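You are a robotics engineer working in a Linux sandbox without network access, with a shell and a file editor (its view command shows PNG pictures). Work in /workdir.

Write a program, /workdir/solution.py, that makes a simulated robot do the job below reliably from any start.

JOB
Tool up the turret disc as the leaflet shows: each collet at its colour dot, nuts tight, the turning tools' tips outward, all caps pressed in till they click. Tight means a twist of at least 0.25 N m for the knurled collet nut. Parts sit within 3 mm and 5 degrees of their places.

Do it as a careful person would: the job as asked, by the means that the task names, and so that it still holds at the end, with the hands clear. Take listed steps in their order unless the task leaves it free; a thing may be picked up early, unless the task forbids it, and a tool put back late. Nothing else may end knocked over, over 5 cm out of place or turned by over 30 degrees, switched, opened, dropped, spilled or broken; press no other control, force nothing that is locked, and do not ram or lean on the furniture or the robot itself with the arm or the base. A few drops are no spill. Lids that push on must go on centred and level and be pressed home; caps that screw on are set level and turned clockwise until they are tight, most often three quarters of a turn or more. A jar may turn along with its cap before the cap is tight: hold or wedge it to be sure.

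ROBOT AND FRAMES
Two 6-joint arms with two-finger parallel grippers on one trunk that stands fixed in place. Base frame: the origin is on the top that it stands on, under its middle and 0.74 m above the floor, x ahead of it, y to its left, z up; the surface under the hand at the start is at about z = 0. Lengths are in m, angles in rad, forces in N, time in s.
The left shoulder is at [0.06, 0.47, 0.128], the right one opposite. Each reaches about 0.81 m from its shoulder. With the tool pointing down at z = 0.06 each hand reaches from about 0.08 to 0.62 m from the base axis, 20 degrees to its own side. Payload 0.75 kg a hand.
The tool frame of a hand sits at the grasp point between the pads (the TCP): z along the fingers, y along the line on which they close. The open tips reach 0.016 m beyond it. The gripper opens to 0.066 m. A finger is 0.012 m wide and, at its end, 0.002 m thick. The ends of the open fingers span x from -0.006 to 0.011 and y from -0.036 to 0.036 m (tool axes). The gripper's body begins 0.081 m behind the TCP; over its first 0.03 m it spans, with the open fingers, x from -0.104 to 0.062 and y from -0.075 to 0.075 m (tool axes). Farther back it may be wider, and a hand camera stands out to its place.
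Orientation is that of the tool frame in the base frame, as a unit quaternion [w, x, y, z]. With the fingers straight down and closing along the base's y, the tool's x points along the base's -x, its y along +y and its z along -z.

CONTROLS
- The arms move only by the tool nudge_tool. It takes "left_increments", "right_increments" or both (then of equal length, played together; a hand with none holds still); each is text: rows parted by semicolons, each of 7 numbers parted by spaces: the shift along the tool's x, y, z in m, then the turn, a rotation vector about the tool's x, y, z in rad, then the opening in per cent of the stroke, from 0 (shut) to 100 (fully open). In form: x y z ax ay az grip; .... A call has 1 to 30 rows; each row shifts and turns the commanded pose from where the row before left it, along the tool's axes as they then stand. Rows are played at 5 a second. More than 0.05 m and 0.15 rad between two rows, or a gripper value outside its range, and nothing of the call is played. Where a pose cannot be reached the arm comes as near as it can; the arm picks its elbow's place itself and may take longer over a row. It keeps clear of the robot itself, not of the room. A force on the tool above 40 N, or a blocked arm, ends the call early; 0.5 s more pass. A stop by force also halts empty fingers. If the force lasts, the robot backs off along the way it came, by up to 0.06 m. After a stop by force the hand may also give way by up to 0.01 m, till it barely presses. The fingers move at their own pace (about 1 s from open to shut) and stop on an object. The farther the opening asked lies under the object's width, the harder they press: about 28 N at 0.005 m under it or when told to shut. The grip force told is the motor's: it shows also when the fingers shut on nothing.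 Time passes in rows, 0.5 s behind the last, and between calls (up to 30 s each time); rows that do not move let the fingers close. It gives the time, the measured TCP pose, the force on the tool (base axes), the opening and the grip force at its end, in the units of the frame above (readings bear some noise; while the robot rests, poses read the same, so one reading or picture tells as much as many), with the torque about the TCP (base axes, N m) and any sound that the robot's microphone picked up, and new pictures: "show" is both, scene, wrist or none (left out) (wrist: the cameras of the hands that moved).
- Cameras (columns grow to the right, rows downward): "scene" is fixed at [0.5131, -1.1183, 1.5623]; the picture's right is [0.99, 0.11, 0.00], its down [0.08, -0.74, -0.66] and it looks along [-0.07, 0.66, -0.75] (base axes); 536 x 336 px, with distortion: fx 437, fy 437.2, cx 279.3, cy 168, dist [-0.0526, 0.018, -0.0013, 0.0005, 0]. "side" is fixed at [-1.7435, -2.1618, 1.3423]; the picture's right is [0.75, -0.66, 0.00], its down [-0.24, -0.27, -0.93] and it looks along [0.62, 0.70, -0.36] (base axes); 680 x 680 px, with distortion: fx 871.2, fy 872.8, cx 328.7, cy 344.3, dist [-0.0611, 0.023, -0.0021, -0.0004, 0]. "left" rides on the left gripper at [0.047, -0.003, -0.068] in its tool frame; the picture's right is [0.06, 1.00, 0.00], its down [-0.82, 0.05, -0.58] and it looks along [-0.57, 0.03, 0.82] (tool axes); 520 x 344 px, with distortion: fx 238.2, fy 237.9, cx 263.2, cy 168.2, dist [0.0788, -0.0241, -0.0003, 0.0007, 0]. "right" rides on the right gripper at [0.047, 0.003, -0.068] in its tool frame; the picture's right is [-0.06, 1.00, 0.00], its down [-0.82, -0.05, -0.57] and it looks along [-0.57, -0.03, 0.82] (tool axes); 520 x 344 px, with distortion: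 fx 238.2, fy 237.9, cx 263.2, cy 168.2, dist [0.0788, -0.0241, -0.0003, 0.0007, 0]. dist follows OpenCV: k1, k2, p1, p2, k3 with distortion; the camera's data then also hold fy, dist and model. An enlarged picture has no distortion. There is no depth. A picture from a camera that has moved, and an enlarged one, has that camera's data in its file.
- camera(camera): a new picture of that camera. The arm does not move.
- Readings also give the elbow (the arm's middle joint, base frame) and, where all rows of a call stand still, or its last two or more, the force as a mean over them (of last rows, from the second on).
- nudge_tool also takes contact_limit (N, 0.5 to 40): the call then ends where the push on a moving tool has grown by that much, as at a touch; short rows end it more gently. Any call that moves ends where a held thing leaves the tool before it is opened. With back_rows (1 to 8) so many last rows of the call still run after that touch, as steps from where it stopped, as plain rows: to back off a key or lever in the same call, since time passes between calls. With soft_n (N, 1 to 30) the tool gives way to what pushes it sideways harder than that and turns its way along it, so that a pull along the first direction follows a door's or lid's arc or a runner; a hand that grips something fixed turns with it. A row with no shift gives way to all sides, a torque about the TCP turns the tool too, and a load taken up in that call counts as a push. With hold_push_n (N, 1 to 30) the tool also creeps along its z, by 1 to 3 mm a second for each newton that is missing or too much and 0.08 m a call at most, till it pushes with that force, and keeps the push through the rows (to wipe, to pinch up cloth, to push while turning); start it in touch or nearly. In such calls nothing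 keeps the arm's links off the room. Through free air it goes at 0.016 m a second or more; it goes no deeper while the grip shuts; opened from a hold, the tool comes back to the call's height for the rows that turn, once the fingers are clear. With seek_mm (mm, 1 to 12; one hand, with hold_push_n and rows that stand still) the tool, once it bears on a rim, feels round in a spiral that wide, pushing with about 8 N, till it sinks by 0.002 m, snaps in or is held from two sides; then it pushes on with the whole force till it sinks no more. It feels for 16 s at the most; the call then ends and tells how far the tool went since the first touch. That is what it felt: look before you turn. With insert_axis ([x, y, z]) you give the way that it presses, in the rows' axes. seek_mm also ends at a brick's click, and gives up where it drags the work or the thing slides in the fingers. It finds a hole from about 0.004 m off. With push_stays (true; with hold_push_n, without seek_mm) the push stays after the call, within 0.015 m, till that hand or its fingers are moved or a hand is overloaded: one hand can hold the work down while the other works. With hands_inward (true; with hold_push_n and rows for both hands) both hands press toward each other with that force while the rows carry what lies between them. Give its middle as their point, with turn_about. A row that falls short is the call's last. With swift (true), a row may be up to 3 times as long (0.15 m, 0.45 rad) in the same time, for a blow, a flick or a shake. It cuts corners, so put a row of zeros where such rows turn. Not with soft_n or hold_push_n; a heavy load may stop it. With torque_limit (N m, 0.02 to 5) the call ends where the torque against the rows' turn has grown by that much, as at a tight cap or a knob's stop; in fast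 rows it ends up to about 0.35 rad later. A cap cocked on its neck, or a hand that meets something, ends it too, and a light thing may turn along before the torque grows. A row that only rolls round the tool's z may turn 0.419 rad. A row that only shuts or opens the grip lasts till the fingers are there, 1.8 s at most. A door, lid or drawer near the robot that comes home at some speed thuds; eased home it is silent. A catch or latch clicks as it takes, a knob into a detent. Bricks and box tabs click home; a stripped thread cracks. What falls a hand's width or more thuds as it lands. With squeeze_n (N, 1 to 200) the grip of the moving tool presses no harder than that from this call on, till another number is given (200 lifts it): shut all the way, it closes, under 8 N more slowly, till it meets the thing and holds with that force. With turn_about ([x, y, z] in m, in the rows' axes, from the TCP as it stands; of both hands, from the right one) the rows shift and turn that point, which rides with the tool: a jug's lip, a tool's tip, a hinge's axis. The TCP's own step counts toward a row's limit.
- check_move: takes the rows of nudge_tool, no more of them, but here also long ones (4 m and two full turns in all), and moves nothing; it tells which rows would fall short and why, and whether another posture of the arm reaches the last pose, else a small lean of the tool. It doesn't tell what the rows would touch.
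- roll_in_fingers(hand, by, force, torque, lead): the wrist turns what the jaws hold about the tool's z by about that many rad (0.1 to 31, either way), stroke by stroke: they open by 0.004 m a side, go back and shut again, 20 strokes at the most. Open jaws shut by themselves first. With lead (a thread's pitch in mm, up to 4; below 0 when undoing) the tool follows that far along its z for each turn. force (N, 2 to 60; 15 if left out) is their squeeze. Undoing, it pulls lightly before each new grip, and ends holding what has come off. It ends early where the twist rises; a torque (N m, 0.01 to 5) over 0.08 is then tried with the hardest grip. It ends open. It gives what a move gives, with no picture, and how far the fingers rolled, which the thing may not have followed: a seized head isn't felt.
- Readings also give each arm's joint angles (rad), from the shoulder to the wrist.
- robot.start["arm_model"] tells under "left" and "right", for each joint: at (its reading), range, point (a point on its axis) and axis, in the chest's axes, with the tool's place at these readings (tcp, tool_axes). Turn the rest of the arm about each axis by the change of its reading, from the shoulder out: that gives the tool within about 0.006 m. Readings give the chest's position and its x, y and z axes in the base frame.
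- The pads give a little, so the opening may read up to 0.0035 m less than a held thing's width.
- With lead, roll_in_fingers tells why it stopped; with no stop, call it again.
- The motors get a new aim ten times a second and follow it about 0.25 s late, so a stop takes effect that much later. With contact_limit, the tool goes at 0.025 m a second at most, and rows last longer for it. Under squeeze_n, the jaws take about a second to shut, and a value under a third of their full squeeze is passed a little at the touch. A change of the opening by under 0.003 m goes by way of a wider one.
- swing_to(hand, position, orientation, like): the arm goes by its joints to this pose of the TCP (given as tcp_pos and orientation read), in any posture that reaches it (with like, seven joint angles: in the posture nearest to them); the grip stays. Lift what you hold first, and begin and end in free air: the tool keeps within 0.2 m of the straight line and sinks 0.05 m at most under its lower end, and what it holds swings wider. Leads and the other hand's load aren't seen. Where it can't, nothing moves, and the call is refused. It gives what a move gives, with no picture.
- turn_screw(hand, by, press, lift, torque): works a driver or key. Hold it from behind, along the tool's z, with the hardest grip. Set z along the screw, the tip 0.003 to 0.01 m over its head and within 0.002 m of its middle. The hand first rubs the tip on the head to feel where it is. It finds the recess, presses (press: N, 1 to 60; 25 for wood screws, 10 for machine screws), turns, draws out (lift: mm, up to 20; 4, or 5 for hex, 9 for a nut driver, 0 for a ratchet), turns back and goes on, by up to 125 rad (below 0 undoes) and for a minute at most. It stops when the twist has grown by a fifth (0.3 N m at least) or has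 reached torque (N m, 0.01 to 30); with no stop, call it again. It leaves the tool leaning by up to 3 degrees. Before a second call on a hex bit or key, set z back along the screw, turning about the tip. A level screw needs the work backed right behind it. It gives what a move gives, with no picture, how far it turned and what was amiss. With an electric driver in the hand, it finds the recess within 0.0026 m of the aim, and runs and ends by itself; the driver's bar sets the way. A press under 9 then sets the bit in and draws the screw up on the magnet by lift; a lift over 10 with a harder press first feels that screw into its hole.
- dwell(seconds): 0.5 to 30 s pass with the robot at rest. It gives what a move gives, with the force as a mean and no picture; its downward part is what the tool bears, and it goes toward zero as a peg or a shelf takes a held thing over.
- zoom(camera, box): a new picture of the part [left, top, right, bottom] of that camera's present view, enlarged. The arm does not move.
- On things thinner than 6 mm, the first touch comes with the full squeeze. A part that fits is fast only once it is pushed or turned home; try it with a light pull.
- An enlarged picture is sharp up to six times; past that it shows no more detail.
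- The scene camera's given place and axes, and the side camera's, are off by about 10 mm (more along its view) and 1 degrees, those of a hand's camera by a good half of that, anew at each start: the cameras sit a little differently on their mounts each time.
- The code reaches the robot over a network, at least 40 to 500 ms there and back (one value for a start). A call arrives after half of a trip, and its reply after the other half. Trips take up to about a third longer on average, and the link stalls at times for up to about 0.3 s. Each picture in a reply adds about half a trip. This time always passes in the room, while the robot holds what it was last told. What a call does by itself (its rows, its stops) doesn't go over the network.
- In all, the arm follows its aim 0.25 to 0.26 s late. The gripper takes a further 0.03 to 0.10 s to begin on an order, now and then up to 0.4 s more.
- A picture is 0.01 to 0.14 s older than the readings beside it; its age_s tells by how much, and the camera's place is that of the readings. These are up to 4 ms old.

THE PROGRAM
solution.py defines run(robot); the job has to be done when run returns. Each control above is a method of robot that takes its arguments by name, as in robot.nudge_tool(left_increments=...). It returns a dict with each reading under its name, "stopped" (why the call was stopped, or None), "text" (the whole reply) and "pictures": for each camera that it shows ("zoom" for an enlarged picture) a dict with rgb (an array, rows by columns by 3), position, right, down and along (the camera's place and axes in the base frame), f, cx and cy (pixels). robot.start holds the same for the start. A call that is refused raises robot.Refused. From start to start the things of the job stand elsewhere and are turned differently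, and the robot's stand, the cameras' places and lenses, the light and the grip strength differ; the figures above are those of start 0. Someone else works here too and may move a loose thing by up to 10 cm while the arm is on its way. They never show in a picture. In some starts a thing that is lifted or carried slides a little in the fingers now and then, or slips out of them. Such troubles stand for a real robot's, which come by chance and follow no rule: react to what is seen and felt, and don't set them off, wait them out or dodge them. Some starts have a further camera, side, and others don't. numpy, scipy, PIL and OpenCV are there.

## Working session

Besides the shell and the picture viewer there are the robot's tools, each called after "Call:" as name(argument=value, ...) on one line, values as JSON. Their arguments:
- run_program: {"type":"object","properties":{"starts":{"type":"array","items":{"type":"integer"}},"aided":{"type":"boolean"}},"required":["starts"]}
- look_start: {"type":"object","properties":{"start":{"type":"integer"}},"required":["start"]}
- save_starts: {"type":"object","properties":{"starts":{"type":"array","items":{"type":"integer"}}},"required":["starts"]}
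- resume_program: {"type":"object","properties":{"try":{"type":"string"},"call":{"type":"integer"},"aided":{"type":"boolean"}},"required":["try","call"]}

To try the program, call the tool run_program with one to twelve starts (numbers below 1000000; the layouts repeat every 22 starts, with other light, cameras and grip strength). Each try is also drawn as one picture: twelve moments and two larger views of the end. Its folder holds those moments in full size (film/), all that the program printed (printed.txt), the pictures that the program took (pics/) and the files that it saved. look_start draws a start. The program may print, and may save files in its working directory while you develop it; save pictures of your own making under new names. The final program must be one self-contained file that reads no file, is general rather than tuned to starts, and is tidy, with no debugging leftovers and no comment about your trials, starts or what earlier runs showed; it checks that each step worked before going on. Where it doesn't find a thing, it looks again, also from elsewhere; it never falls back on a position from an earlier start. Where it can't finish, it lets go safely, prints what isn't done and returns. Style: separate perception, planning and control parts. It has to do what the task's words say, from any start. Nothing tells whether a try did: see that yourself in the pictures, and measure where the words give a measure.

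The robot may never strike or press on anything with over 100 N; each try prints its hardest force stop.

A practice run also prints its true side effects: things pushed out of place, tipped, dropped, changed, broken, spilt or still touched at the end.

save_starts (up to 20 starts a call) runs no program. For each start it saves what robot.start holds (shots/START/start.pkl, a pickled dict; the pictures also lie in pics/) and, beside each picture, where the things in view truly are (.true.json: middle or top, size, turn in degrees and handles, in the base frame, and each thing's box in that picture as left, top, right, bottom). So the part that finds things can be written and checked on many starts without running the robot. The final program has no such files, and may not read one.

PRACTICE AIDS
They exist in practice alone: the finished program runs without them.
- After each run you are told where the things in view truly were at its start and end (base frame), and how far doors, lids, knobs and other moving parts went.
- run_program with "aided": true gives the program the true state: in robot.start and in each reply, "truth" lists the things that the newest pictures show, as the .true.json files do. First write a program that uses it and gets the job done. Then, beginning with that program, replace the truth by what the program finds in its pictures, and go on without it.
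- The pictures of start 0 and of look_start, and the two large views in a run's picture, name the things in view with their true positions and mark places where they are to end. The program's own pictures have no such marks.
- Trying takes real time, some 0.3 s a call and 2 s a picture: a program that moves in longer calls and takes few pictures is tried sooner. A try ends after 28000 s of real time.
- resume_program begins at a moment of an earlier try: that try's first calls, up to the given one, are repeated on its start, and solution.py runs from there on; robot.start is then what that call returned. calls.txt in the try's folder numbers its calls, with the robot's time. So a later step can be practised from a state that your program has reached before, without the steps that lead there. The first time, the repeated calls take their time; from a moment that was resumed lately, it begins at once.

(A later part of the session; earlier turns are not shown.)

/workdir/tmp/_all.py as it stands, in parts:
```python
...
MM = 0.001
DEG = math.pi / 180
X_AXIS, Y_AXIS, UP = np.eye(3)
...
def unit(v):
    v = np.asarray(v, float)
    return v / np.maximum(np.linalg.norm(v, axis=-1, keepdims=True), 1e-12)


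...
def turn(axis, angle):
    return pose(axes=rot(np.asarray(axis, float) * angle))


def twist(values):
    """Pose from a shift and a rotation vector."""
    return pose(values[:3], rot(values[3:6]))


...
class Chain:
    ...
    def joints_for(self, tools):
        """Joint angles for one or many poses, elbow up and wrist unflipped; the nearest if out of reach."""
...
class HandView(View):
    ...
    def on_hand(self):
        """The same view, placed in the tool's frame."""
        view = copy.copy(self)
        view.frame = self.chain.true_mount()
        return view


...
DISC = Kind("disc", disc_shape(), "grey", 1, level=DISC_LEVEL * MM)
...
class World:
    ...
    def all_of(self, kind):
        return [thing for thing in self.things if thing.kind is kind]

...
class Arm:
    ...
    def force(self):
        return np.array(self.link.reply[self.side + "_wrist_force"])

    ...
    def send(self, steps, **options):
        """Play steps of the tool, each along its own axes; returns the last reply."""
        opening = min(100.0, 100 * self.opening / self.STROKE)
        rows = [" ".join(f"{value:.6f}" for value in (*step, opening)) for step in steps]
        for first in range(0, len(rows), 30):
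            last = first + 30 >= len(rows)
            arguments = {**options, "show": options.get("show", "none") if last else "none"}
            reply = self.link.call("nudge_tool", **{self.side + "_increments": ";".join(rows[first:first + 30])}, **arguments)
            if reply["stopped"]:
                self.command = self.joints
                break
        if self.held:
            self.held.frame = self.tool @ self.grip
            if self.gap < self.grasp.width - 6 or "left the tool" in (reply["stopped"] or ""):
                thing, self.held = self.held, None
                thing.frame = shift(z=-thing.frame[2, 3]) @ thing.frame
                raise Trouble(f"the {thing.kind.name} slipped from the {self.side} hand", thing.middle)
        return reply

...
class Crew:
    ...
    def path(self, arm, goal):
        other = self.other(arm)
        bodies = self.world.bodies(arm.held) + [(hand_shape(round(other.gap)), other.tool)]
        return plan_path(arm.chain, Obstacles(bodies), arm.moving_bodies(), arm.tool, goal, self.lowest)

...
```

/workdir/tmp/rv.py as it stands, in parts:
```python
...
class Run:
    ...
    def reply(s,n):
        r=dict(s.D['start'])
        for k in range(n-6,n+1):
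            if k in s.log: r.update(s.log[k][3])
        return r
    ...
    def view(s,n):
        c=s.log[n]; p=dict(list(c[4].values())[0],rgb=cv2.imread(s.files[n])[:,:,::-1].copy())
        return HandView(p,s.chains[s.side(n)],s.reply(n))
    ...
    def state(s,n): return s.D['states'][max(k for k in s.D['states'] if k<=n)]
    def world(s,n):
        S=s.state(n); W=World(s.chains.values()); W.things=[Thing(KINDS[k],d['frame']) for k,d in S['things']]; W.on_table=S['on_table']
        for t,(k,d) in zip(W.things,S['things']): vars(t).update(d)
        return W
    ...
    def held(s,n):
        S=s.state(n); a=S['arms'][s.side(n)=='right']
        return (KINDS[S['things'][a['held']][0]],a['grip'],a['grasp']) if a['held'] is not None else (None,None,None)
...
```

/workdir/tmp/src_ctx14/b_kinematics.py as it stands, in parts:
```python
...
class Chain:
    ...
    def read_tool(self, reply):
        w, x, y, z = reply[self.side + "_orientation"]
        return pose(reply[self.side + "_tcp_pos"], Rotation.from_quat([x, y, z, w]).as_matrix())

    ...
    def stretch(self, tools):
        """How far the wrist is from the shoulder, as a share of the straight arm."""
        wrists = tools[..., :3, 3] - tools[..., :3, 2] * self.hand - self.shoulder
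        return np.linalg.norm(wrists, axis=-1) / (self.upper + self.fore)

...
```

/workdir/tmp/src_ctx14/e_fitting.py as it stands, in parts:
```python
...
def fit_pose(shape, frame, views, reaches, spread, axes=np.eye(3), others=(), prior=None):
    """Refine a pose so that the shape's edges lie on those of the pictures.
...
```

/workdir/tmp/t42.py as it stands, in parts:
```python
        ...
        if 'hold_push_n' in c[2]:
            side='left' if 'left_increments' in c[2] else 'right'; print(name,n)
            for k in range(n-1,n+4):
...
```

```bash
cd /workdir && cat src/l_grasps.py && cat src/n_routes.py
```

```text
# =============================================================================
# Planning: grasps
# =============================================================================

BACK_OFF = 0.07


class Grasp(NamedTuple):
    """A way to hold a part: the tool's pose in the part's frame, and the width that the fingers meet."""
    frame: np.ndarray
    width: float
    cost: float = 0.0
    family: tuple = ()   # the same for grasps that come from the same direction
    held: bool = False   # whether a hand has the part so just now


class Hold(NamedTuple):
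    """An arm's grasp on a part that is at a certain pose, and the opening with which it comes and goes."""
    cost: float
    chain: Chain = None
    grasp: Grasp = None
    frame: np.ndarray = None
    opening: float = 0.0

    @property
    def tool(self):
        return self.frame @ self.grasp.frame


NO_HOLD = Hold(np.inf)


def cheapest(choices):
    return min(choices, key=lambda choice: choice[0])


def pitched(height, azimuth, pitch, bite):
    """The tool, pitched from a part's axis, with its fingertips `bite` beyond a point on that axis."""
    return (shift(z=height) @ turn(UP, azimuth) @ turn(Y_AXIS, pitch) @ POINTING_DOWN
            @ shift(-PAD_X, 0, bite - TIP_Z))


@lru_cache(maxsize=None)
def grasps_of(kind):
    grasps = []
    pitches = np.union1d(np.arange(-170, 181, 10), (-25, -15, -5, 5, 15, 25))
    for band in kind.bands:
        azimuths = range(0, 360 // (kind.symmetry or 360), 360 // (band.sides or 24))
        heights = np.linspace(band.bottom + 3, band.top - 1, min(10, int((band.top - band.bottom) / 2.5) + 1))
        for height, bite, pitch in itertools.product(heights, (2.5, 6, 10), pitches):
            sine, cosine = abs(math.sin(pitch * DEG)) + 1e-6, math.cos(pitch * DEG)
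            ahead, behind = min(bite / (abs(cosine) + 1e-6), 5.5 / sine), min(16, 6.5 / sine)
            below, above = (ahead, behind) if cosine > 0 else (behind, ahead)
            low, high = max(band.bottom, height - below), min(band.top, height + above)
            if high - low < 5:
                continue
            overhang = abs((low + high) / 2 - kind.shape.middle[2] / MM) * sine
            cost = (band.cost + 2.5 * ramp(high - low, 13, 5) + 0.2 * (pitch < 0) + 0.01 * overhang
                    + sine * ramp(bite, 9, 2.5) * (0.3 if band.sides else 1.2))
            grasps += [Grasp(pitched(height * MM, azimuth * DEG, pitch * DEG, bite * MM), band.width, cost,
                             (band, azimuth, pitch)) for azimuth in azimuths]
    return grasps


def lowest_point(tools, tips_only=False):
    """How low the hand reaches at each of these poses."""
    corners = hand_shape(40).corners
    corners = corners[corners[:, 2] > 0] if tips_only else corners[ConvexHull(corners).vertices]
    return (tools[..., 2, :3] @ corners.T).min(axis=-1) + tools[..., 2, 3]


def crampedness(chain, tools):
    """A cost for fingers in the room round its own base that an arm keeps clear of."""
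    costs, near = np.zeros(len(tools)), np.linalg.norm((tools[:, :3, 3] - chain.shoulder)[:, :2], axis=1) < 0.23
    fingers = hand_shape(56).skin[hand_shape(56).skin[:, 2] > -0.06][::8]
    spots = tools[near, None, :3, 3] + fingers @ tools[near, :3, :3].swapaxes(1, 2)
    gaps = np.maximum(np.linalg.norm((spots - chain.shoulder)[..., :2], axis=-1) - 0.112, spots[..., 2] - 0.08)
    costs[near] = 8 * ramp(gaps.min(axis=1), 0.02, -0.012)
    return costs


def foot_doubt(kind, grasp, eye):
    """How far the foot of a part that is held so may be from where it is seen to be from an eye on the hand."""
    grip = inverse(grasp.frame)
    points, tangents, weights = kind.shape.seen_from(apply(grasp.frame, eye))
    points = apply(grip, points)
    weights = weights * ~finger_shape(grasp.width - 1.5).hides(eye + 3 * (points - eye), eye, MM)
    normals = unit(np.cross(points - eye, tangents @ grip[:3, :3].T))
    slopes, foot = (np.column_stack([ways[:, ::2], np.cross(spots - PAD[:3, 3], ways)[:, 1]])
                    for spots, ways in ((points, normals), (grip[None, :3, 3], np.cross(Y_AXIS, grip[None, :3, 2]))))
    information = slopes.T @ (slopes * weights[:, None]) / MM ** 2 + np.diag(1 / np.square([2 * MM, 2 * MM, 6 * DEG]))
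    return math.sqrt(foot[0] @ np.linalg.solve(information, foot[0]))


DRAWBACKS = {}


def drawbacks(chain, kind, grasp):
    """A cost for a hand that sees little of its part or comes near the rest of it; infinite where the two would meet."""
    key = chain, kind, grasp.frame.tobytes()
    if key not in DRAWBACKS and not grasp.held:
        alone, hand = Obstacles([(kind.shape, np.eye(4))], table=False), hand_shape(round(grasp.width) + 3)
        DRAWBACKS[key] = next((cost for deeper, cost in ((0, np.inf), (2.5, 0.5))
                               if alone.clearance(hand, grasp.frame @ shift(z=deeper * MM)) < 0.9 * MM), 0.0)
        if DRAWBACKS[key] < np.inf:
            doubt = max(foot_doubt(kind, grasp, apply(chain.true_mount(), (0, down, 0))) for down in (-5 * MM, 5 * MM))
            DRAWBACKS[key] += min(1.5, ramp(doubt, 0.8 * MM, 3 * MM))
    return 0.0 if grasp.held else DRAWBACKS[key]


def way_in(tool):
    return [tool @ shift(z=-back) for back in (0, 0.012, 0.028, 0.048, BACK_OFF)]


def hand_at(opening):
    return [(hand_shape(round(opening)), np.eye(4))]


class Options:
    """How well one arm can use each grasp on a part at each of some places.

    places[p] lists the poses, all alike to look at, that the part may have at place p. rise is how far
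    it travels straight up from there or down to there; floor is the level of what it stands on or in;
    lean is the cost of a tool at 45 degrees, and blind that of a camera that looks past what lies below.
    With leeway, as for a part that is already in the hand, the arm may go nearer to its limits and to things.
    """

    def __init__(self, chain, obstacles, kind, grasps, places, rise=0.0, floor=0.0, lean=0.4, blind=0.0, leeway=False):
        self.chain, self.obstacles, self.kind, self.grasps = chain, obstacles, kind, grasps
        self.places, self.rise, self.floor = np.array(places), rise, floor
        self.leeway = leeway or grasps[0].held
        self.least_gap = 0.0 if self.leeway else 1.2 * MM
        self.own = np.array([grasp.cost for grasp in grasps])
        self.rough = self.awkwardness(self.places @ np.array([grasp.frame for grasp in grasps])[:, None, None], lean, blind)
        self.bound = self.rough.min(axis=2)
        self.known = {}

    def awkwardness(self, tools, lean, blind):
        costs = np.full(tools.shape[:-2], np.inf)
        downward = (tools[..., 2, 2] < 0.2) & (tools[..., 2, 3] > -TIP_Z)
        downward[downward] = lowest_point(tools[downward], tips_only=True) > self.floor + self.least_gap
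        downward[downward] = lowest_point(tools[downward]) > self.least_gap
        tools = tools[downward]
        ends = [tools, shift(z=self.rise) @ tools, tools @ shift(z=-BACK_OFF * 0.7)]
        joints = [self.chain.joints_for(end) for end in ends]
        swings = np.max([np.abs(q - joints[0]).max(axis=-1) for q in joints], axis=0)
        strains = [self.chain.strain(end, self.kind in HOLDERS, self.leeway) for end in ends]
        costs[downward] = (np.max(strains, axis=0) + ramp(swings, 0.45, 0.9) + np.where(swings > 0.9 + 0.2 * self.leeway, np.inf, 0)
                           + lean * (np.arccos(np.clip(-tools[:, 2, 2], -1, 1)) / (45 * DEG)) ** 2
                           + blind * ramp(tools[:, 2, :3] @ self.chain.mount[:3, 2], -0.65, -0.3)
                           + self.obstacles.wariness(tools) + crampedness(self.chain, tools))
        return costs

    def best(self, i, place=0):
        """The best hold with grasp i at a place; its cost leaves out the grasp's own."""
        if (i, place) not in self.known:
            grasp, hold = self.grasps[i], NO_HOLD
            costs = self.rough[i, place] + drawbacks(self.chain, self.kind, grasp)
            for k in np.argsort(costs):
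                if costs[k] >= hold.cost - 0.1:
                    break
                frame = self.places[place, k]
                crowding, opening = self.crowding(frame @ grasp.frame, grasp.width)
                hold = cheapest([hold, Hold(costs[k] + crowding, self.chain, grasp, frame, opening)])
            self.known[i, place] = hold
        return self.known[i, place]

    def crowding(self, tool, width):
        """The cost of the hand's nearness to other things, and the opening that makes it least."""
        least = self.obstacles.clearance_along(hand_at(width), [tool])
        if least < self.least_gap:
            return np.inf, 0
        rising = line(tool, shift(z=self.rise) @ tool, 0.02)[1:]
        least = min(least, self.obstacles.clearance_along(hand_at(width), rising) + 2 * MM)
        costs = []
        for narrowness, more in enumerate((16, 8, 4) if self.leeway else (16, 8)):
            opening = min(66, round(width) + more)
            room = min(least, self.obstacles.clearance_along(hand_at(opening), way_in(tool)))
            costs.append((1.5 * ramp(room, 7 * MM, MM) + 0.6 * narrowness if room > self.least_gap else np.inf, opening))
            if room >= least:
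                break
        return min(costs)


class InHand:
    """The one option for a part that an arm already holds."""

    def __init__(self, chain, kind, grasp):
        self.chain, self.kind, self.grasps = chain, kind, [grasp._replace(cost=0.0)]
        self.own, self.bound = np.zeros(1), np.zeros((1, 1))

    def best(self, i, place=0):
        return Hold(0.0, self.chain, self.grasps[0])


def best_grasp(stages, place=0, patience=250):
    """The cost of the grasp that serves all the stages best, and its hold at each of them."""
    own = stages[0].own
    bounds = own + sum(stage.bound[:, place] for stage in stages)
    best = (np.inf, [NO_HOLD] * len(stages))
    for count, i in enumerate(np.argsort(bounds)):
        if bounds[i] >= best[0] - 0.015 * count or (count > patience and best[0] < np.inf):
            break
        cost, holds = own[i], []
        for stage in stages:
            if cost < best[0]:
                holds.append(stage.best(i, place))
                cost += holds[-1].cost
        best = cheapest([best, (cost, holds)])
    return best


def best_place(sides, costs, patience=25):
    """The cost of the place that suits all the sides best, each with a grasp of its own, and their holds."""
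    bounds = costs + sum((side.own[:, None] + side.bound).min(axis=0) for side in sides)
    best = (np.inf, [NO_HOLD] * len(sides))
    for count, place in enumerate(np.argsort(bounds)[:patience]):
        if bounds[place] >= best[0] - 0.15 * count:
            break
        results = [best_grasp([side], place) for side in sides]
        best = cheapest([best, (costs[place] + sum(cost for cost, _ in results), [holds[0] for _, holds in results])])
    return best


def shortlist(stage, allowed, count=10):
    """Good grasps from different directions that work at a stage, with its cost added to theirs."""
    bounds = np.where(allowed, stage.own + stage.bound[:, 0], np.inf)
    tries, chosen = Counter(), {}
    for i in np.argsort(bounds):
        grasp = stage.grasps[i]
        if bounds[i] == np.inf or len(chosen) == count or sum(tries.values()) > 150:
            break
        if grasp.family not in chosen and tries[grasp.family] < 8 and drawbacks(stage.chain, stage.kind, grasp) < np.inf:
            tries[grasp.family] += 1
            if stage.best(i).cost < np.inf:
                chosen[grasp.family] = grasp._replace(cost=grasp.cost + stage.best(i).cost)
    return list(chosen.values())
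# =============================================================================
# Planning: how a part gets to its place
# =============================================================================

class Route(NamedTuple):
    """The next leg of a part's way: to its "seat", to the "table" or there "anyhow", or through the "air" to the taker."""
    cost: float
    way: str = ""
    start: Hold = NO_HOLD
    end: Hold = NO_HOLD
    taker: Hold = NO_HOLD


NO_ROUTE = Route(np.inf)
HOVER = 24    # how many millimetres above its seat's mouth a part is held while the seat is looked at
RUN_UP = 0.032   # a straight way of this length takes up the joints' play


@lru_cache(maxsize=None)
def meeting_places():
    """Poses, above everything on the disc, at which a part may change hands."""
    turns = [turn(UP, yaw * DEG) @ turn(Y_AXIS, tilt * DEG) @ turn(UP, spin * DEG)
             for yaw in range(0, 360, 30) for tilt in range(0, 181, 30) for spin in range(0, 360, 30)]
    return np.array([shift(x, y, 0.22) @ turned for x in (0.24, 0.34) for y in (-0.06, 0.06) for turned in turns])


def free_spots(world, bodies, chains, count=14):
    """Roomy places on the table that the arms reach easily, and what each costs."""
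    inside = cv2.erode(world.on_table.astype(np.uint8), np.ones((25, 25)))[::4, ::4] > 0
    spots = world.grid[::4, ::4][inside & (world.grid[::4, ::4, 0] > 0.09)]
    room = np.min([shape.distance_to(apply(inverse(frame), spots + UP * height))
                   for shape, frame in bodies for height in (0.01, 0.04)], axis=0)
    costs = 2 * ramp(room, 0.11, 0.045)
    for chain in chains:
        costs += ramp(np.abs(np.linalg.norm((spots - chain.shoulder)[:, :2], axis=1) - 0.4), 0.05, 0.25)
    chosen = []
    for i in np.argsort(costs):
        if len(chosen) < count and room[i] > 0.045 and all(np.linalg.norm(spots[i] - spots[k]) > 0.055 for k in chosen):
            chosen.append(i)
    return spots[chosen], costs[chosen]


class Router:
    """Finds the best way for one part to its seat: in one grasp if that is easy, else by a change of grasp."""

    EASY = 5.0
    CHANGE = 3.0

    def __init__(self, world, chains, step, thing, leeway=False):
        self.world, self.chains, self.step, self.thing, self.leeway = world, chains, step, thing, leeway
        self.kind, self.target = step.kind, world.all_of(DISC)[0].frame @ step.place
        self.bodies = world.bodies(thing)
        self.obstacles = Obstacles(self.bodies, setbacks=world.setbacks)

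    def options(self, chain, grasps, frames, **details):
        places = [self.kind.twins(frame) for frame in frames]
        return Options(chain, self.obstacles, self.kind, grasps, places, leeway=self.leeway, **details)

    def at_seat(self, chain, grasps, short=0.0):
        entry, over = self.step.entry * MM, self.step.over * MM
        return self.options(chain, grasps, [shift(z=short) @ self.target], rise=entry + over + HOVER * MM - short,
                            lean=1.2, blind=2, floor=self.target[2, 3] + entry * (not over))

    @cached_property
    def seats(self):
        return {chain: self.at_seat(chain, grasps_of(self.kind)) for chain in self.chains}

    @cached_property
    def picks(self):
        floor = self.world.ground(self.thing.middle)
        return [self.options(chain, grasps_of(self.kind), [self.thing.frame], rise=0.04, floor=floor) for chain in self.chains]

    def direct(self, sources):
        """The best route in one grasp. A part that is already held may be left to sink the last of its way."""
        routes = []
        for source in sources:
            seats = [(0, self.seats[source.chain])] if not isinstance(source, InHand) else [
                (extra, self.at_seat(source.chain, source.grasps, short * MM))
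                for extra, short in ((0, 3), (3, max(5, 0.4 * self.step.entry)))]
            for extra, seat in seats:
                cost, holds = best_grasp([source, seat])
                routes.append(Route(cost + extra, "seat", *holds))
        return cheapest(routes)

    def indirect(self, sources, best):
        """The best route with a change of grasp, or the given one if that is no worse."""
        upright, *other_rests = self.kind.rests
        searches = [lambda source: self.by_air(source)]
        if self.kind.stands:
            searches.insert(0, lambda source: self.by_table(source, upright))
        searches += [lambda source, rest=rest: self.by_table(source, rest) for rest in other_rests]
        for count, search in enumerate(searches):
            if best.cost > self.EASY + 4 * count:
                best = cheapest([best] + [search(source) for source in sources])
        return best

    def on_table(self, stage, rest, frames):
        """The options to put down, or take up, the part in a resting pose with a grasp that suits the stage."""
        tools = self.kind.twins(rest) @ np.array([grasp.frame for grasp in stage.grasps])[:, None]
        grasps = shortlist(stage, (lowest_point(tools) > 1.2 * MM).any(axis=1))
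        return grasps and self.options(stage.chain, grasps, frames, rise=0.03)

    def by_table(self, source, rest, onward=True):
        """Put the part down; with onward, so that an arm can take it from there straight to its seat."""
        routes = [NO_ROUTE]
        rolls = abs(rest[2, 2]) < 0.9 and not self.kind.symmetry
        for seat in self.seats.values() if onward else [source]:
            if np.isinf(seat.bound).all() or np.isinf(source.bound).all():
                continue
            spots, costs = free_spots(self.world, self.bodies, {source.chain, seat.chain})
            headings = self.kind.headings(rest, 30 * DEG)
            frames = [shift(*spot) @ turn(UP, angle) @ rest for spot in spots for angle in headings]
            sides = [self.on_table(stage, rest, frames) for stage in ((source, seat) if onward else (source,))]
            if frames and all(sides):
                cost, (end, *_) = best_place(sides, np.repeat(costs, len(headings)))
                if cost < np.inf:
                    routes.append(Route(cost + self.CHANGE + 3 * rolls, "table", self.start_for(source, end), end))
        return cheapest(routes)

    @staticmethod
    def start_for(source, hold):
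        return source.best(next(i for i, grasp in enumerate(source.grasps) if grasp.frame is hold.grasp.frame))

    def by_air(self, source):
        """Hand the part to the other arm, in a grasp with which that one can seat it."""
        seat = next(options for chain, options in self.seats.items() if chain is not source.chain)
        gives, takes = self.sample(source), self.sample(seat)
        if not len(gives) or not len(takes):
            return NO_ROUTE
        spins = self.kind.twins(np.eye(4), 4)
        give_tools = np.array([source.grasps[i].frame for i in gives])
        take_tools = spins[:, None] @ np.array([seat.grasps[i].frame for i in takes])
        give_costs, take_costs = ((stage.own + stage.bound[:, 0])[some] for stage, some in ((source, gives), (seat, takes)))
        pairs = self.nearness(give_tools, take_tools)
        for _ in range(400):
            spin, a, b = np.unravel_index((pairs + give_costs[:, None] + take_costs).argmin(), pairs.shape)
            if np.isinf(pairs[spin, a, b] + give_costs[a] + take_costs[b]):
                break
            start, end = source.best(gives[a]), seat.best(takes[b])
            exact = source.own[gives[a]] + start.cost, seat.own[takes[b]] + end.cost
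            if exact != (give_costs[a], take_costs[b]):
                give_costs[a], take_costs[b] = exact
                continue
            route = self.meeting(start, end._replace(grasp=end.grasp._replace(frame=take_tools[spin, b])))
            if route.cost < np.inf:
                return route._replace(cost=route.cost + sum(exact) + pairs[spin, a, b] + self.CHANGE + 1)
            alike = [[stage.grasps[i].family == hold.grasp.family for i in some]
                     for stage, some, hold in ((source, gives, start), (seat, takes, end))]
            pairs[spin][np.ix_(*alike)] += 0.4
            pairs[spin, a, b] = np.inf
        return NO_ROUTE

    @staticmethod
    def sample(stage, most=900):
        """The numbers of some grasps that may work at a stage, drawn more densely from the better ones."""
        bounds = stage.own + stage.bound[:, 0]
        order = np.argsort(bounds)[:np.isfinite(bounds).sum()]
        return order[np.unique((np.linspace(0, 1, most, endpoint=False) ** 2 * len(order)).astype(int))] if len(order) > most else order

    @staticmethod
    def nearness(gives, takes):
        """A rough cost for how near two hands on one part come to each other."""
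        pads = [(tools @ (PAD_X, 0, TIP_Z - 5 * MM, 1))[..., 2].astype(np.float32) for tools in (gives, takes)]
        apart = np.abs(pads[0][:, None] - pads[1][:, None])
        facing, crossed = (gives[:, :3, axis].astype(np.float32) @ takes[..., :3, axis].swapaxes(1, 2).astype(np.float32)
                           for axis in (2, 1))
        costs = 2 * ramp(facing, -0.5, 0.1) + 2 * ramp(apart, 0.028, 0.012) * (0.3 + 0.7 * crossed ** 2)
        return np.where((facing > 0.2) | ((apart < 0.013) & (np.abs(crossed) > 0.5)), np.inf, costs)

    def meeting(self, giver, taker):
        """The route by which one hold's hand passes the part to the other's, if they leave each other room."""
        room = ROOMY
        for mover, stayer in ((giver, taker), (taker, giver)):
            still = Obstacles([(hand_shape(round(stayer.grasp.width)), stayer.grasp.frame)], table=False)
            room = min(room, still.clearance_along(hand_at(mover.grasp.width + 12), way_in(mover.grasp.frame)))
        if room < 4 * MM:
            return NO_ROUTE
        frames = meeting_places() @ shift(*-self.kind.shape.middle)
        sides = [Options(hold.chain, self.obstacles, self.kind, [hold.grasp._replace(cost=0.0)], frames[:, None], lean=0.1)
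                 for hold in (giver, taker)]
        wrists = [(frames @ hold.grasp.frame @ (0, 0, -hold.chain.hand, 1))[:, 1] for hold in (giver, taker)]
        apart = (wrists[0] - wrists[1]) * np.sign(giver.chain.shoulder[1])
        cost, holds = best_place(sides, np.where(apart > 0.2, ramp(apart, 0.3, 0.2), np.inf))
        if cost == np.inf:
            return NO_ROUTE
        end, taking = (hold._replace(opening=min(66, hold.grasp.width + 12)) for hold in holds)
        return Route(cost + ramp(room, 10 * MM, 4 * MM), "air", giver, end, taking)

    def aside(self, sources):
        """Put the part down in a roomier place, upright if that can be done."""
        routes = [self.by_table(source, rest, onward=False) for rest in self.kind.free_rests for source in sources]
        return cheapest(routes)

    def anyhow(self, source):
        """Bring a held part as near to the table as the hand can, whichever way up that leaves it."""
        tool = POINTING_DOWN
        frame = tool @ inverse(source.grasps[0].frame)
        lowest = min(apply(frame, self.kind.shape.corners)[:, 2].min(), lowest_point(tool) - 3 * MM)
        route = self.by_table(source, shift(z=-lowest) @ frame, onward=False)
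        return route._replace(way=route.way and "anyhow")

    def onward(self, source):
        """The best next leg for a part that is held."""
        route = self.indirect([source], self.direct([source]))
        route = route if route.cost < np.inf else self.aside([source])
        return route if route.cost < np.inf else self.anyhow(source)


def choose_part(world, chains, step, things):
    """Which of some loose parts is best brought to a step's seat, and by which route."""
    for leeway in (False, True):
        routers = [Router(world, chains, step, thing, leeway) for thing in things]
        route, chosen = min(((router.direct(router.picks), router) for router in routers), key=lambda pair: pair[0].cost)
        for router in routers:
            better = router.indirect(router.picks, route)
            if better is not route:
                route, chosen = better, router
        if route.cost == np.inf:
            route, chosen = min(((router.aside(router.picks), router) for router in routers), key=lambda pair: pair[0].cost)
        if route.cost < np.inf:
            break
    return chosen.thing, route
```

```bash
cd /workdir && cat > tmp/t106.py <<'EOF'
exec(open('/workdir/tmp/rv.py').read())
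R=Run('040_start159')
def yaw(F): return math.degrees(math.atan2(F[1,0],F[0,0]))
for n in sorted(R.D['states']):
    if 515<n<700:
        S=R.D['states'][n]
        print(n,[(k,np.round(d['frame'][:3,3]*1e3,1).tolist(),round(yaw(d['frame']),1)) for k,d in S['things'] if k=='collet holder' and d['frame'][1,3]<0.2])
W=R.world(565); print(yaw(W.all_of(DISC)[0].frame))
for n in (565,585,606,652,671):
    kind,grip,grasp=R.held(n); v=R.view(n).on_hand()
    out=[]
    for a in range(-16,17,4):
        f=fit_pose(kind.shape,grip@turn(UP,a*DEG),[v],np.array([1.4, 1, 0.7, 0.5, 0.5]) * MM,[1.5 * MM, 0.5 * MM, 1.5 * MM, 0.7 * DEG, 2 * DEG, 0.7 * DEG])
        out.append('%d:%.2f'%(a,f.support))
    print(n,out)
EOF
python tmp/t106.py; cat src/e_fitting.py
```

```text
536 [('collet holder', [192.3, 135.1, 40.2], 174.6)]
537 [('collet holder', [197.0, 116.5, 54.9], 172.9)]
538 [('collet holder', [190.2, 89.8, 46.7], 171.0)]
539 [('collet holder', [185.6, 67.2, 53.7], 169.0)]
561 [('collet holder', [294.7, -468.5, 235.4], -62.8)]
588 [('collet holder', [437.5, -26.0, 103.5], 135.1)]
631 [('collet holder', [437.1, -29.6, 108.2], 135.1)]
697 [('collet holder', [440.5, -24.5, 27.5], 134.7)]
179.74151332343322
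565 ['-16:0.14', '-12:0.27', '-8:0.22', '-4:0.24', '0:0.22', '4:0.24', '8:0.24', '12:0.18', '16:0.25']
585 ['-16:0.15', '-12:0.13', '-8:0.17', '-4:0.17', '0:0.14', '4:0.16', '8:0.16', '12:0.17', '16:0.16']
606 ['-16:0.40', '-12:0.43', '-8:0.43', '-4:0.41', '0:0.41', '4:0.38', '8:0.42', '12:0.42', '16:0.40']
652 ['-16:0.51', '-12:0.53', '-8:0.38', '-4:0.42', '0:0.38', '4:0.41', '8:0.42', '12:0.34', '16:0.44']
671 ['-16:0.50', '-12:0.43', '-8:0.40', '-4:0.40', '0:0.37', '4:0.39', '8:0.39', '12:0.38', '16:0.42']
class Fit:
    """A pose found from pictures: how well the edges bear it out, and how well it is pinned down."""

    def __init__(self, frame, support, seen, information):
        self.frame = frame
        self.support = support           # share of the visible edges that were found
        self.seen = seen                 # how many edge points were in view
        self.information = information   # on a twist in the body's own frame


def fit_pose(shape, frame, views, reaches, spread, axes=np.eye(3), others=(), prior=None):
    """Refine a pose so that the shape's edges lie on those of the pictures.

    reaches gives each round's search distance in metres. spread is how far the pose may
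    be from the prior, as three shifts of its middle and three turns along the given axes.
    """
    prior = frame if prior is None else prior
    to_hinge = adjoint(inverse(pose(shape.middle, prior[:3, :3].T @ axes)))
    stiffness = to_hinge.T @ np.diag(1 / np.square(spread)) @ to_hinge
    sights = [(view, inverse(view.frame)) for view in views]
    for reach in reaches:
        matches, seen = [], 0.0
        for view, into in sights:
            local = into @ frame
            pixels = max(2.0, reach * view.focal[0] / max(apply(local, shape.middle)[2], 0.03))
            *match, weights = match_edges(view, shape, local, pixels, [(s, into @ f) for s, f in others])
            matches.append((view, into, pixels, *match))
            seen += weights.sum()
        for _ in range(2):
            information, pull, found = np.zeros((6, 6)), np.zeros(6), 0.0
            for view, into, pixels, points, normals, targets, weights in matches:
                local = into @ frame
                spots = apply(local, points)
                misses = ((view.project(spots) - targets) * normals).sum(1)
                slopes = np.column_stack([normals, -(normals * spots[:, :2]).sum(1) / spots[:, 2]])
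                slopes = (slopes * view.focal[0] / spots[:, 2:]) @ local[:3, :3]
                slopes = np.hstack([slopes, np.cross(points, slopes)])
                trust = weights / (1 + (misses / (0.45 * pixels)) ** 2) ** 2
                noise = max(1.5, 0.6 * pixels) ** 2
                information += slopes.T @ (slopes * trust[:, None]) / noise
                pull += slopes.T @ (trust * misses) / noise
                found += trust.sum()
            pull += stiffness @ untwist(inverse(prior) @ frame)
            frame = frame @ twist(-np.linalg.solve(information + stiffness, pull))
    return Fit(frame, found / max(seen, 1e-6), seen, information)
```

```bash
cd /workdir && grep -n "def strain" -A22 src/b_kinematics.py; grep -n "def stretch" -A8 src/b_kinematics.py; cat > tmp/t107.py <<'EOF'
exec(open('/workdir/tmp/rv.py').read())
import sys
rows=[]
for d in sorted(glob.glob('/workdir/runs/03[6-9]_*')+glob.glob('/workdir/runs/04*_*')):
    try: R=Run(os.path.basename(d))
    except Exception as e: continue
    for n,c in R.log.items():
        if c[1]!='nudge_tool' or n-1 not in R.log: continue
        side='left' if 'left_increments' in c[2] else 'right'
        try: S=R.state(n)
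        except: continue
        a=S['arms'][side=='right']
        held=S['things'][a['held']][0] if a['held'] is not None else ''
        stop='40 N' in str(c[3].get('stopped'))
        nrows=c[2][side+'_increments'].count(';')+1
        if (('holder' in held and nrows>1) or stop):
            r0=R.reply(n-1); ch=R.chains[side]; T=ch.read_tool(r0)
            st=float(ch.stretch(T[None])[0]); rad=np.linalg.norm((T[:3,3]-ch.shoulder)[:2])
            r1=R.reply(n); T1=ch.read_tool(r1)
            rows.append((st,rad,stop,d[-12:],n,held,nrows,float(ch.stretch(T1[None])[0]),T1[2,3]-T[2,3]))
rows.sort(reverse=True)
for r in rows:
    if r[2] or r[0]>0.945: print('%.3f rad %.3f'%r[:2],'STOP' if r[2] else '    ',*r[3:7],'-> %.3f dz %.0f'%(r[7],r[8]*1e3))
print(len(rows))
EOF
python tmp/t107.py | awk 'NR<=70 || /STOP/'
```

```text
78:    def strain(self, tools, heavy=False, leeway=0):
79-        """How awkward each pose is for the arm; infinite where it should not go, unless there is leeway.
80-
81-        In a nearly straight arm the joints' friction reads as a large force, the more so under a heavy load.
82-        """
83-        q, stretch, margin = self.joints_for(tools), self.stretch(tools), 0.16 - 0.07 * leeway
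84-        inside = ((q > self.limits[:, 0] + margin) & (q < self.limits[:, 1] - margin)).all(axis=-1)
85-        possible = (inside & (stretch < 0.977 + 0.01 * leeway) & (q[..., 4] > (15 - 3 * leeway) * DEG)
86-                    & (np.abs(q[..., 0]) < 2.2))
87-        cost = (ramp(stretch, 0.9, 0.945 if heavy else 0.975) * 3 + ramp(q[..., 4], 40 * DEG, 14 * DEG) * 2
88-                + ramp(np.abs(q[..., 3]), 0.8, 2.9) * 2 + ramp(np.abs(q[..., 5]), 0.5, 2.9) * 0.6)
89-        return np.where(possible, cost, np.inf)
90-
91-    def correction(self, q, errors):
92-        """The motion, in the base frame, from the pose that is read to the true one."""
93-        points, axes, tool = self.links(q)
94-        shoulder, elbow, wrist = points[1:4]
95-        centres = np.array([shoulder, 0.4 * shoulder + 0.6 * elbow, 0.65 * elbow + 0.35 * wrist,
96-                            0.15 * elbow + 0.85 * wrist, 0.75 * wrist + 0.25 * tool[:3, 3],
97-                            apply(tool, (-0.01, 0, -0.09))])
98-        weights = np.array([0, 7.7, 3.1, 4.0, 2.0, 6.4])
99-        carried = np.cumsum(weights[::-1])[::-1, None]
100-        moments = np.cumsum((centres * weights[:, None])[::-1], axis=0)[::-1] - points * carried
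49:    def stretch(self, tools):
50-        """How far the wrist is from the shoulder, as a share of the straight arm."""
51-        wrists = tools[..., :3, 3] - tools[..., :3, 2] * self.hand - self.shoulder
52-        return np.linalg.norm(wrists, axis=-1) / (self.upper + self.fore)
53-
54-    def joints_for(self, tools):
55-        """Joint angles for one or many poses, elbow up and wrist unflipped; the nearest if out of reach."""
56-        x, y, z = np.moveaxis(tools[..., :3, 3] - tools[..., :3, 2] * self.hand - self.shoulder, -1, 0)
57-        span = np.clip(self.stretch(tools), 0.02, 1 - 1e-6) * (self.upper + self.fore)
0.971 rad 0.629      040_start160 509 collet holder 30 -> 0.886 dz 84
0.962 rad 0.603      040_start159 459 collet holder 27 -> 0.695 dz 119
0.954 rad 0.642 STOP 040_start160 504 collet holder 30 -> 0.949 dz -14
0.949 rad 0.573      040_start159 672 collet holder 4 -> 0.950 dz -25
0.949 rad 0.573      040_start159 634 collet holder 4 -> 0.948 dz -34
0.946 rad 0.572      040_start159 653 collet holder 4 -> 0.951 dz -24
0.938 rad 0.605 STOP 040_start159 476 collet holder 2 -> 0.916 dz -24
0.936 rad 0.606 STOP 040_start159 454 collet holder 2 -> 0.934 dz -5
0.934 rad 0.652 STOP 039_start153 684 turning holder 3 -> 0.929 dz -9
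0.929 rad 0.658 STOP 040_start160 499 collet holder 30 -> 0.931 dz -7
0.927 rad 0.608 STOP 040_start159 538 collet holder 30 -> 0.924 dz -9
0.926 rad 0.654 STOP 040_start160 416 collet holder 2 -> 0.921 dz -9
0.924 rad 0.587 STOP 040_start159 539 collet holder 30 -> 0.927 dz 6
0.914 rad 0.620 STOP 040_start159 537 collet holder 13 -> 0.927 dz 15
450
```

```bash
cd /workdir && cat > tmp/t108.py <<'EOF'
exec(open('/workdir/tmp/rv.py').read())
import sys,re
rows=[]
for d in sorted(glob.glob('/workdir/runs/03[6-9]_*')+glob.glob('/workdir/runs/04*_*')):
    try: R=Run(os.path.basename(d))
    except Exception as e: continue
    for n,c in R.log.items():
        if c[1]!='nudge_tool' or n-1 not in R.log: continue
        side='left' if 'left_increments' in c[2] else 'right'
        try: S=R.state(n)
        except: continue
        a=S['arms'][side=='right']
        held=S['things'][a['held']][0] if a['held'] is not None else ''
        stop='40 N' in str(c[3].get('stopped'))
        steps=np.array([[float(x) for x in r.split()] for r in c[2][side+'_increments'].split(';')])
        if (('holder' in held and len(steps)>1) or stop):
            r0=R.reply(n-1); ch=R.chains[side]; T=ch.read_tool(r0)
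            if ch.stretch(T[None])[0]<0.89: continue
            Ts=[T]
            for s in steps: Ts.append(Ts[-1]@twist(s[:6]))
            Ts=np.array(Ts); q=ch.joints_for(Ts); st=ch.stretch(Ts); dq=np.diff(q,axis=0)*1e3
            if dq[:6,1].sum()>-5 and not stop: continue
            k=re.search(r'row (\d+)',str(c[3].get('stopped')))
            F=np.array(r0[side+'_wrist_force']); rad=unit((T[:3,3]-ch.shoulder)*(1,1,0))
            rows.append((st[0],stop,d[-12:],n,k and k.group(1),round(F@rad),round(F[2]),' '.join('%d/%d/%d'%(a,b,e) for a,b,e in dq[:7][:,[1,2,4]])))
rows.sort(reverse=True)
for r in rows: print('%.3f'%r[0],'STOP' if r[1] else '    ',*r[2:])
EOF
python tmp/t108.py | head -60
```

```text
0.971      040_start160 509 None -19 -11 -31/59/-22 -7/6/3 -7/6/3 -7/6/3 -8/6/4 -8/7/4 -9/7/4
0.962      040_start159 459 None -18 -10 -22/22/12 -18/16/8 -21/18/9 -25/21/11 -30/26/13 -35/30/16 -41/35/18
0.954 STOP 040_start160 504 4 -17 -9 -77/61/14 0/0/0 -3/11/8 -13/10/8 -14/11/9 -16/12/10 -18/14/12
0.944      040_start159 482 None -16 -10 -30/33/19 -34/27/17 -46/37/22 -61/49/30 -77/61/37 -48/41/20 -43/32/24
0.941      040_start159 651 None -18 -9 -48/11/1 -24/-10/30 -21/-15/32 -8/-8/15
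0.939      040_start159 696 None 1 -4 -6/10/-10 -8/12/-3 -10/15/-5 -14/20/-6 -18/26/-8 -21/31/-9 -24/35/-11
0.938      040_start159 670 None -17 -9 -44/-9/17 -16/-22/42 -13/-27/44 -5/-14/20
0.938 STOP 040_start159 476 2 -13 -7 -110/107/-11 -78/91/-12
0.936 STOP 040_start159 454 2 26 -12 -79/100/-23 -80/95/-15
0.935      040_start156 378 None -17 -10 -61/97/-90 -26/73/-80
0.934 STOP 039_start153 684 3 -8 -4 -39/26/11 -49/18/16 -23/6/9
0.933      040_start159 629 None 7 -9 -72/97/-12 -73/79/-4
0.933      040_start159 452 None -5 -8 -27/-14/35 -36/-6/43 -16/-6/23
0.932      039_start150 321 None -18 -10 -38/74/-65 -10/52/-55
0.931      037_start142 324 None -16 -8 -43/83/-72 -12/60/-62
0.931      040_start157 403 None -15 -8 -36/74/-63 -9/52/-54
0.931      037_start142 436 None 5 -10 -7/54/-48 -5/44/-46
0.931      040_start162 538 None 19 -2 -18/64/-58 -15/59/-56
0.931      037_start143 432 None -2 -10 -22/82/-74 -17/73/-70
0.930      039_start152 321 None -16 -9 -37/65/-64 -11/44/-55
0.930      040_start159 357 None 4 -10 -9/84/-75 -6/59/-64
0.930      040_start159 586 None 3 -10 -73/98/-12 -74/81/-5
0.929 STOP 040_start160 499 4 3 -10 -26/-15/68 -42/-16/57 0/0/0 1/0/10 -1/0/11 -1/0/12 -1/0/14
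0.929      039_start153 686 None -8 0 -21/-6/-22 -11/-5/-18
0.929      040_start159 409 None 3 -10 -75/105/-18 -76/87/-10
0.929      040_start157 498 None -9 -6 -28/67/-43 -4/46/-42
0.928      039_start153 388 None -15 -9 -33/22/-13 -3/5/-6 -3/5/-6 -4/6/-8 -5/7/-9 -6/9/-11 -3/4/-6
0.928      039_start153 385 None -10 -9 -104/100/-12 -74/82/-5
0.927      039_start153 310 None -16 -8 -40/73/-60 -11/52/-59
0.927      040_start159 693 None 12 1 -5/-9/3 -8/-1/4 -11/-2/6 -15/-2/9 -19/-3/11 -22/-4/13 -24/-4/14
0.927      040_start159 540 None -15 -8 -51/-18/49 -36/-10/45 0/0/0 -9/29/6 -18/13/7 -20/15/8 -24/18/10
0.927 STOP 040_start159 538 6 5 -1 -54/-5/42 -37/-2/39 0/0/0 -8/24/10 -18/13/11 -21/15/12 -25/18/15
0.927      039_start154 454 None -16 -9 -11/70/-56 -3/47/-47
0.927      040_start159 691 None 1 -4 -42/3/21 -33/-2/25
0.926      037_start143 278 None -16 -10 -42/78/-73 -12/56/-64
0.926 STOP 040_start160 416 2 22 -13 -14/77/-72 -11/54/-63
0.926      040_start159 627 None -12 -8 -39/-1/14 -26/-23/40 -11/-14/21
0.925      040_start159 605 None -10 -8 -28/-13/20 -28/-20/37 -12/-13/20
0.925      039_start147 321 None -17 -8 -25/54/-51 -1/34/-48
0.925      039_start151 333 None -15 -9 -36/78/-69 -9/55/-60
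0.925      037_start143 296 None 2 -9 -15/68/-56 -19/90/-94 -7/41/-45
0.925      040_start160 603 None -13 -8 -26/58/-63 -5/38/-55
0.925      040_start156 493 None -16 -10 -33/61/-51 -8/40/-42
0.924 STOP 040_start159 539 6 -14 -6 -53/-26/57 -37/-17/54 0/0/0 -9/30/8 -18/13/8 -20/15/10 -24/18/12
0.924      039_start154 490 None -2 -10 -35/-3/52 -39/-14/53 0/0/0 -10/36/-9 -17/24/-2 -25/34/-4 -19/27/-4
0.923      040_start160 458 None -14 -8 -18/67/-61 -2/45/-54
0.922      040_start157 541 None -9 -9 -54/1/51 -40/-15/55 0/0/0 -7/31/-7 -14/19/0 -21/29/0 -17/24/-1
0.922      040_start159 426 None 1 -10 -13/-19/20 -30/-12/20 -13/-8/11
0.922      039_start147 492 None -16 -8 -28/55/-43 -5/36/-43
0.922      037_start142 434 None -9 -9 -47/-15/58 -39/-16/55 0/0/0 0/-1/2 -1/-2/3 -2/-3/6 -5/4/1
0.921      039_start151 350 None 1 -10 -12/57/-47 -13/72/-76 -5/33/-37
0.921      040_start158 288 None 0 -1 -18/60/-60 -11/55/-59
0.921      037_start139 373 None 2 -9 -30/-19/56 -30/-34/62 0/0/0 -7/34/6 -15/21/7 -20/29/10 -28/40/14
0.920      040_start155 450 None 1 -1 -15/59/-59 -9/54/-57
0.920      040_start161 467 None -13 -9 -43/69/-49 -14/49/-48
0.920      039_start150 364 None -16 -9 -46/84/-75 -15/61/-66
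0.919      037_start142 359 None -4 -7 -32/-42/69 -28/-39/68 0/0/0 -5/27/-10 -7/10/-3 -9/13/-4 -12/17/-5
0.919      039_start154 347 None -15 -8 -32/59/-59 -8/39/-50
0.918      040_start161 428 None -5 -8 -25/-32/74 -29/-35/62 0/0/0 -8/34/6 -14/20/8 -20/29/11 -27/39/15
0.918      040_start159 584 None -5 -10 -12/-12/12 -17/-34/29 -7/-20/16
```

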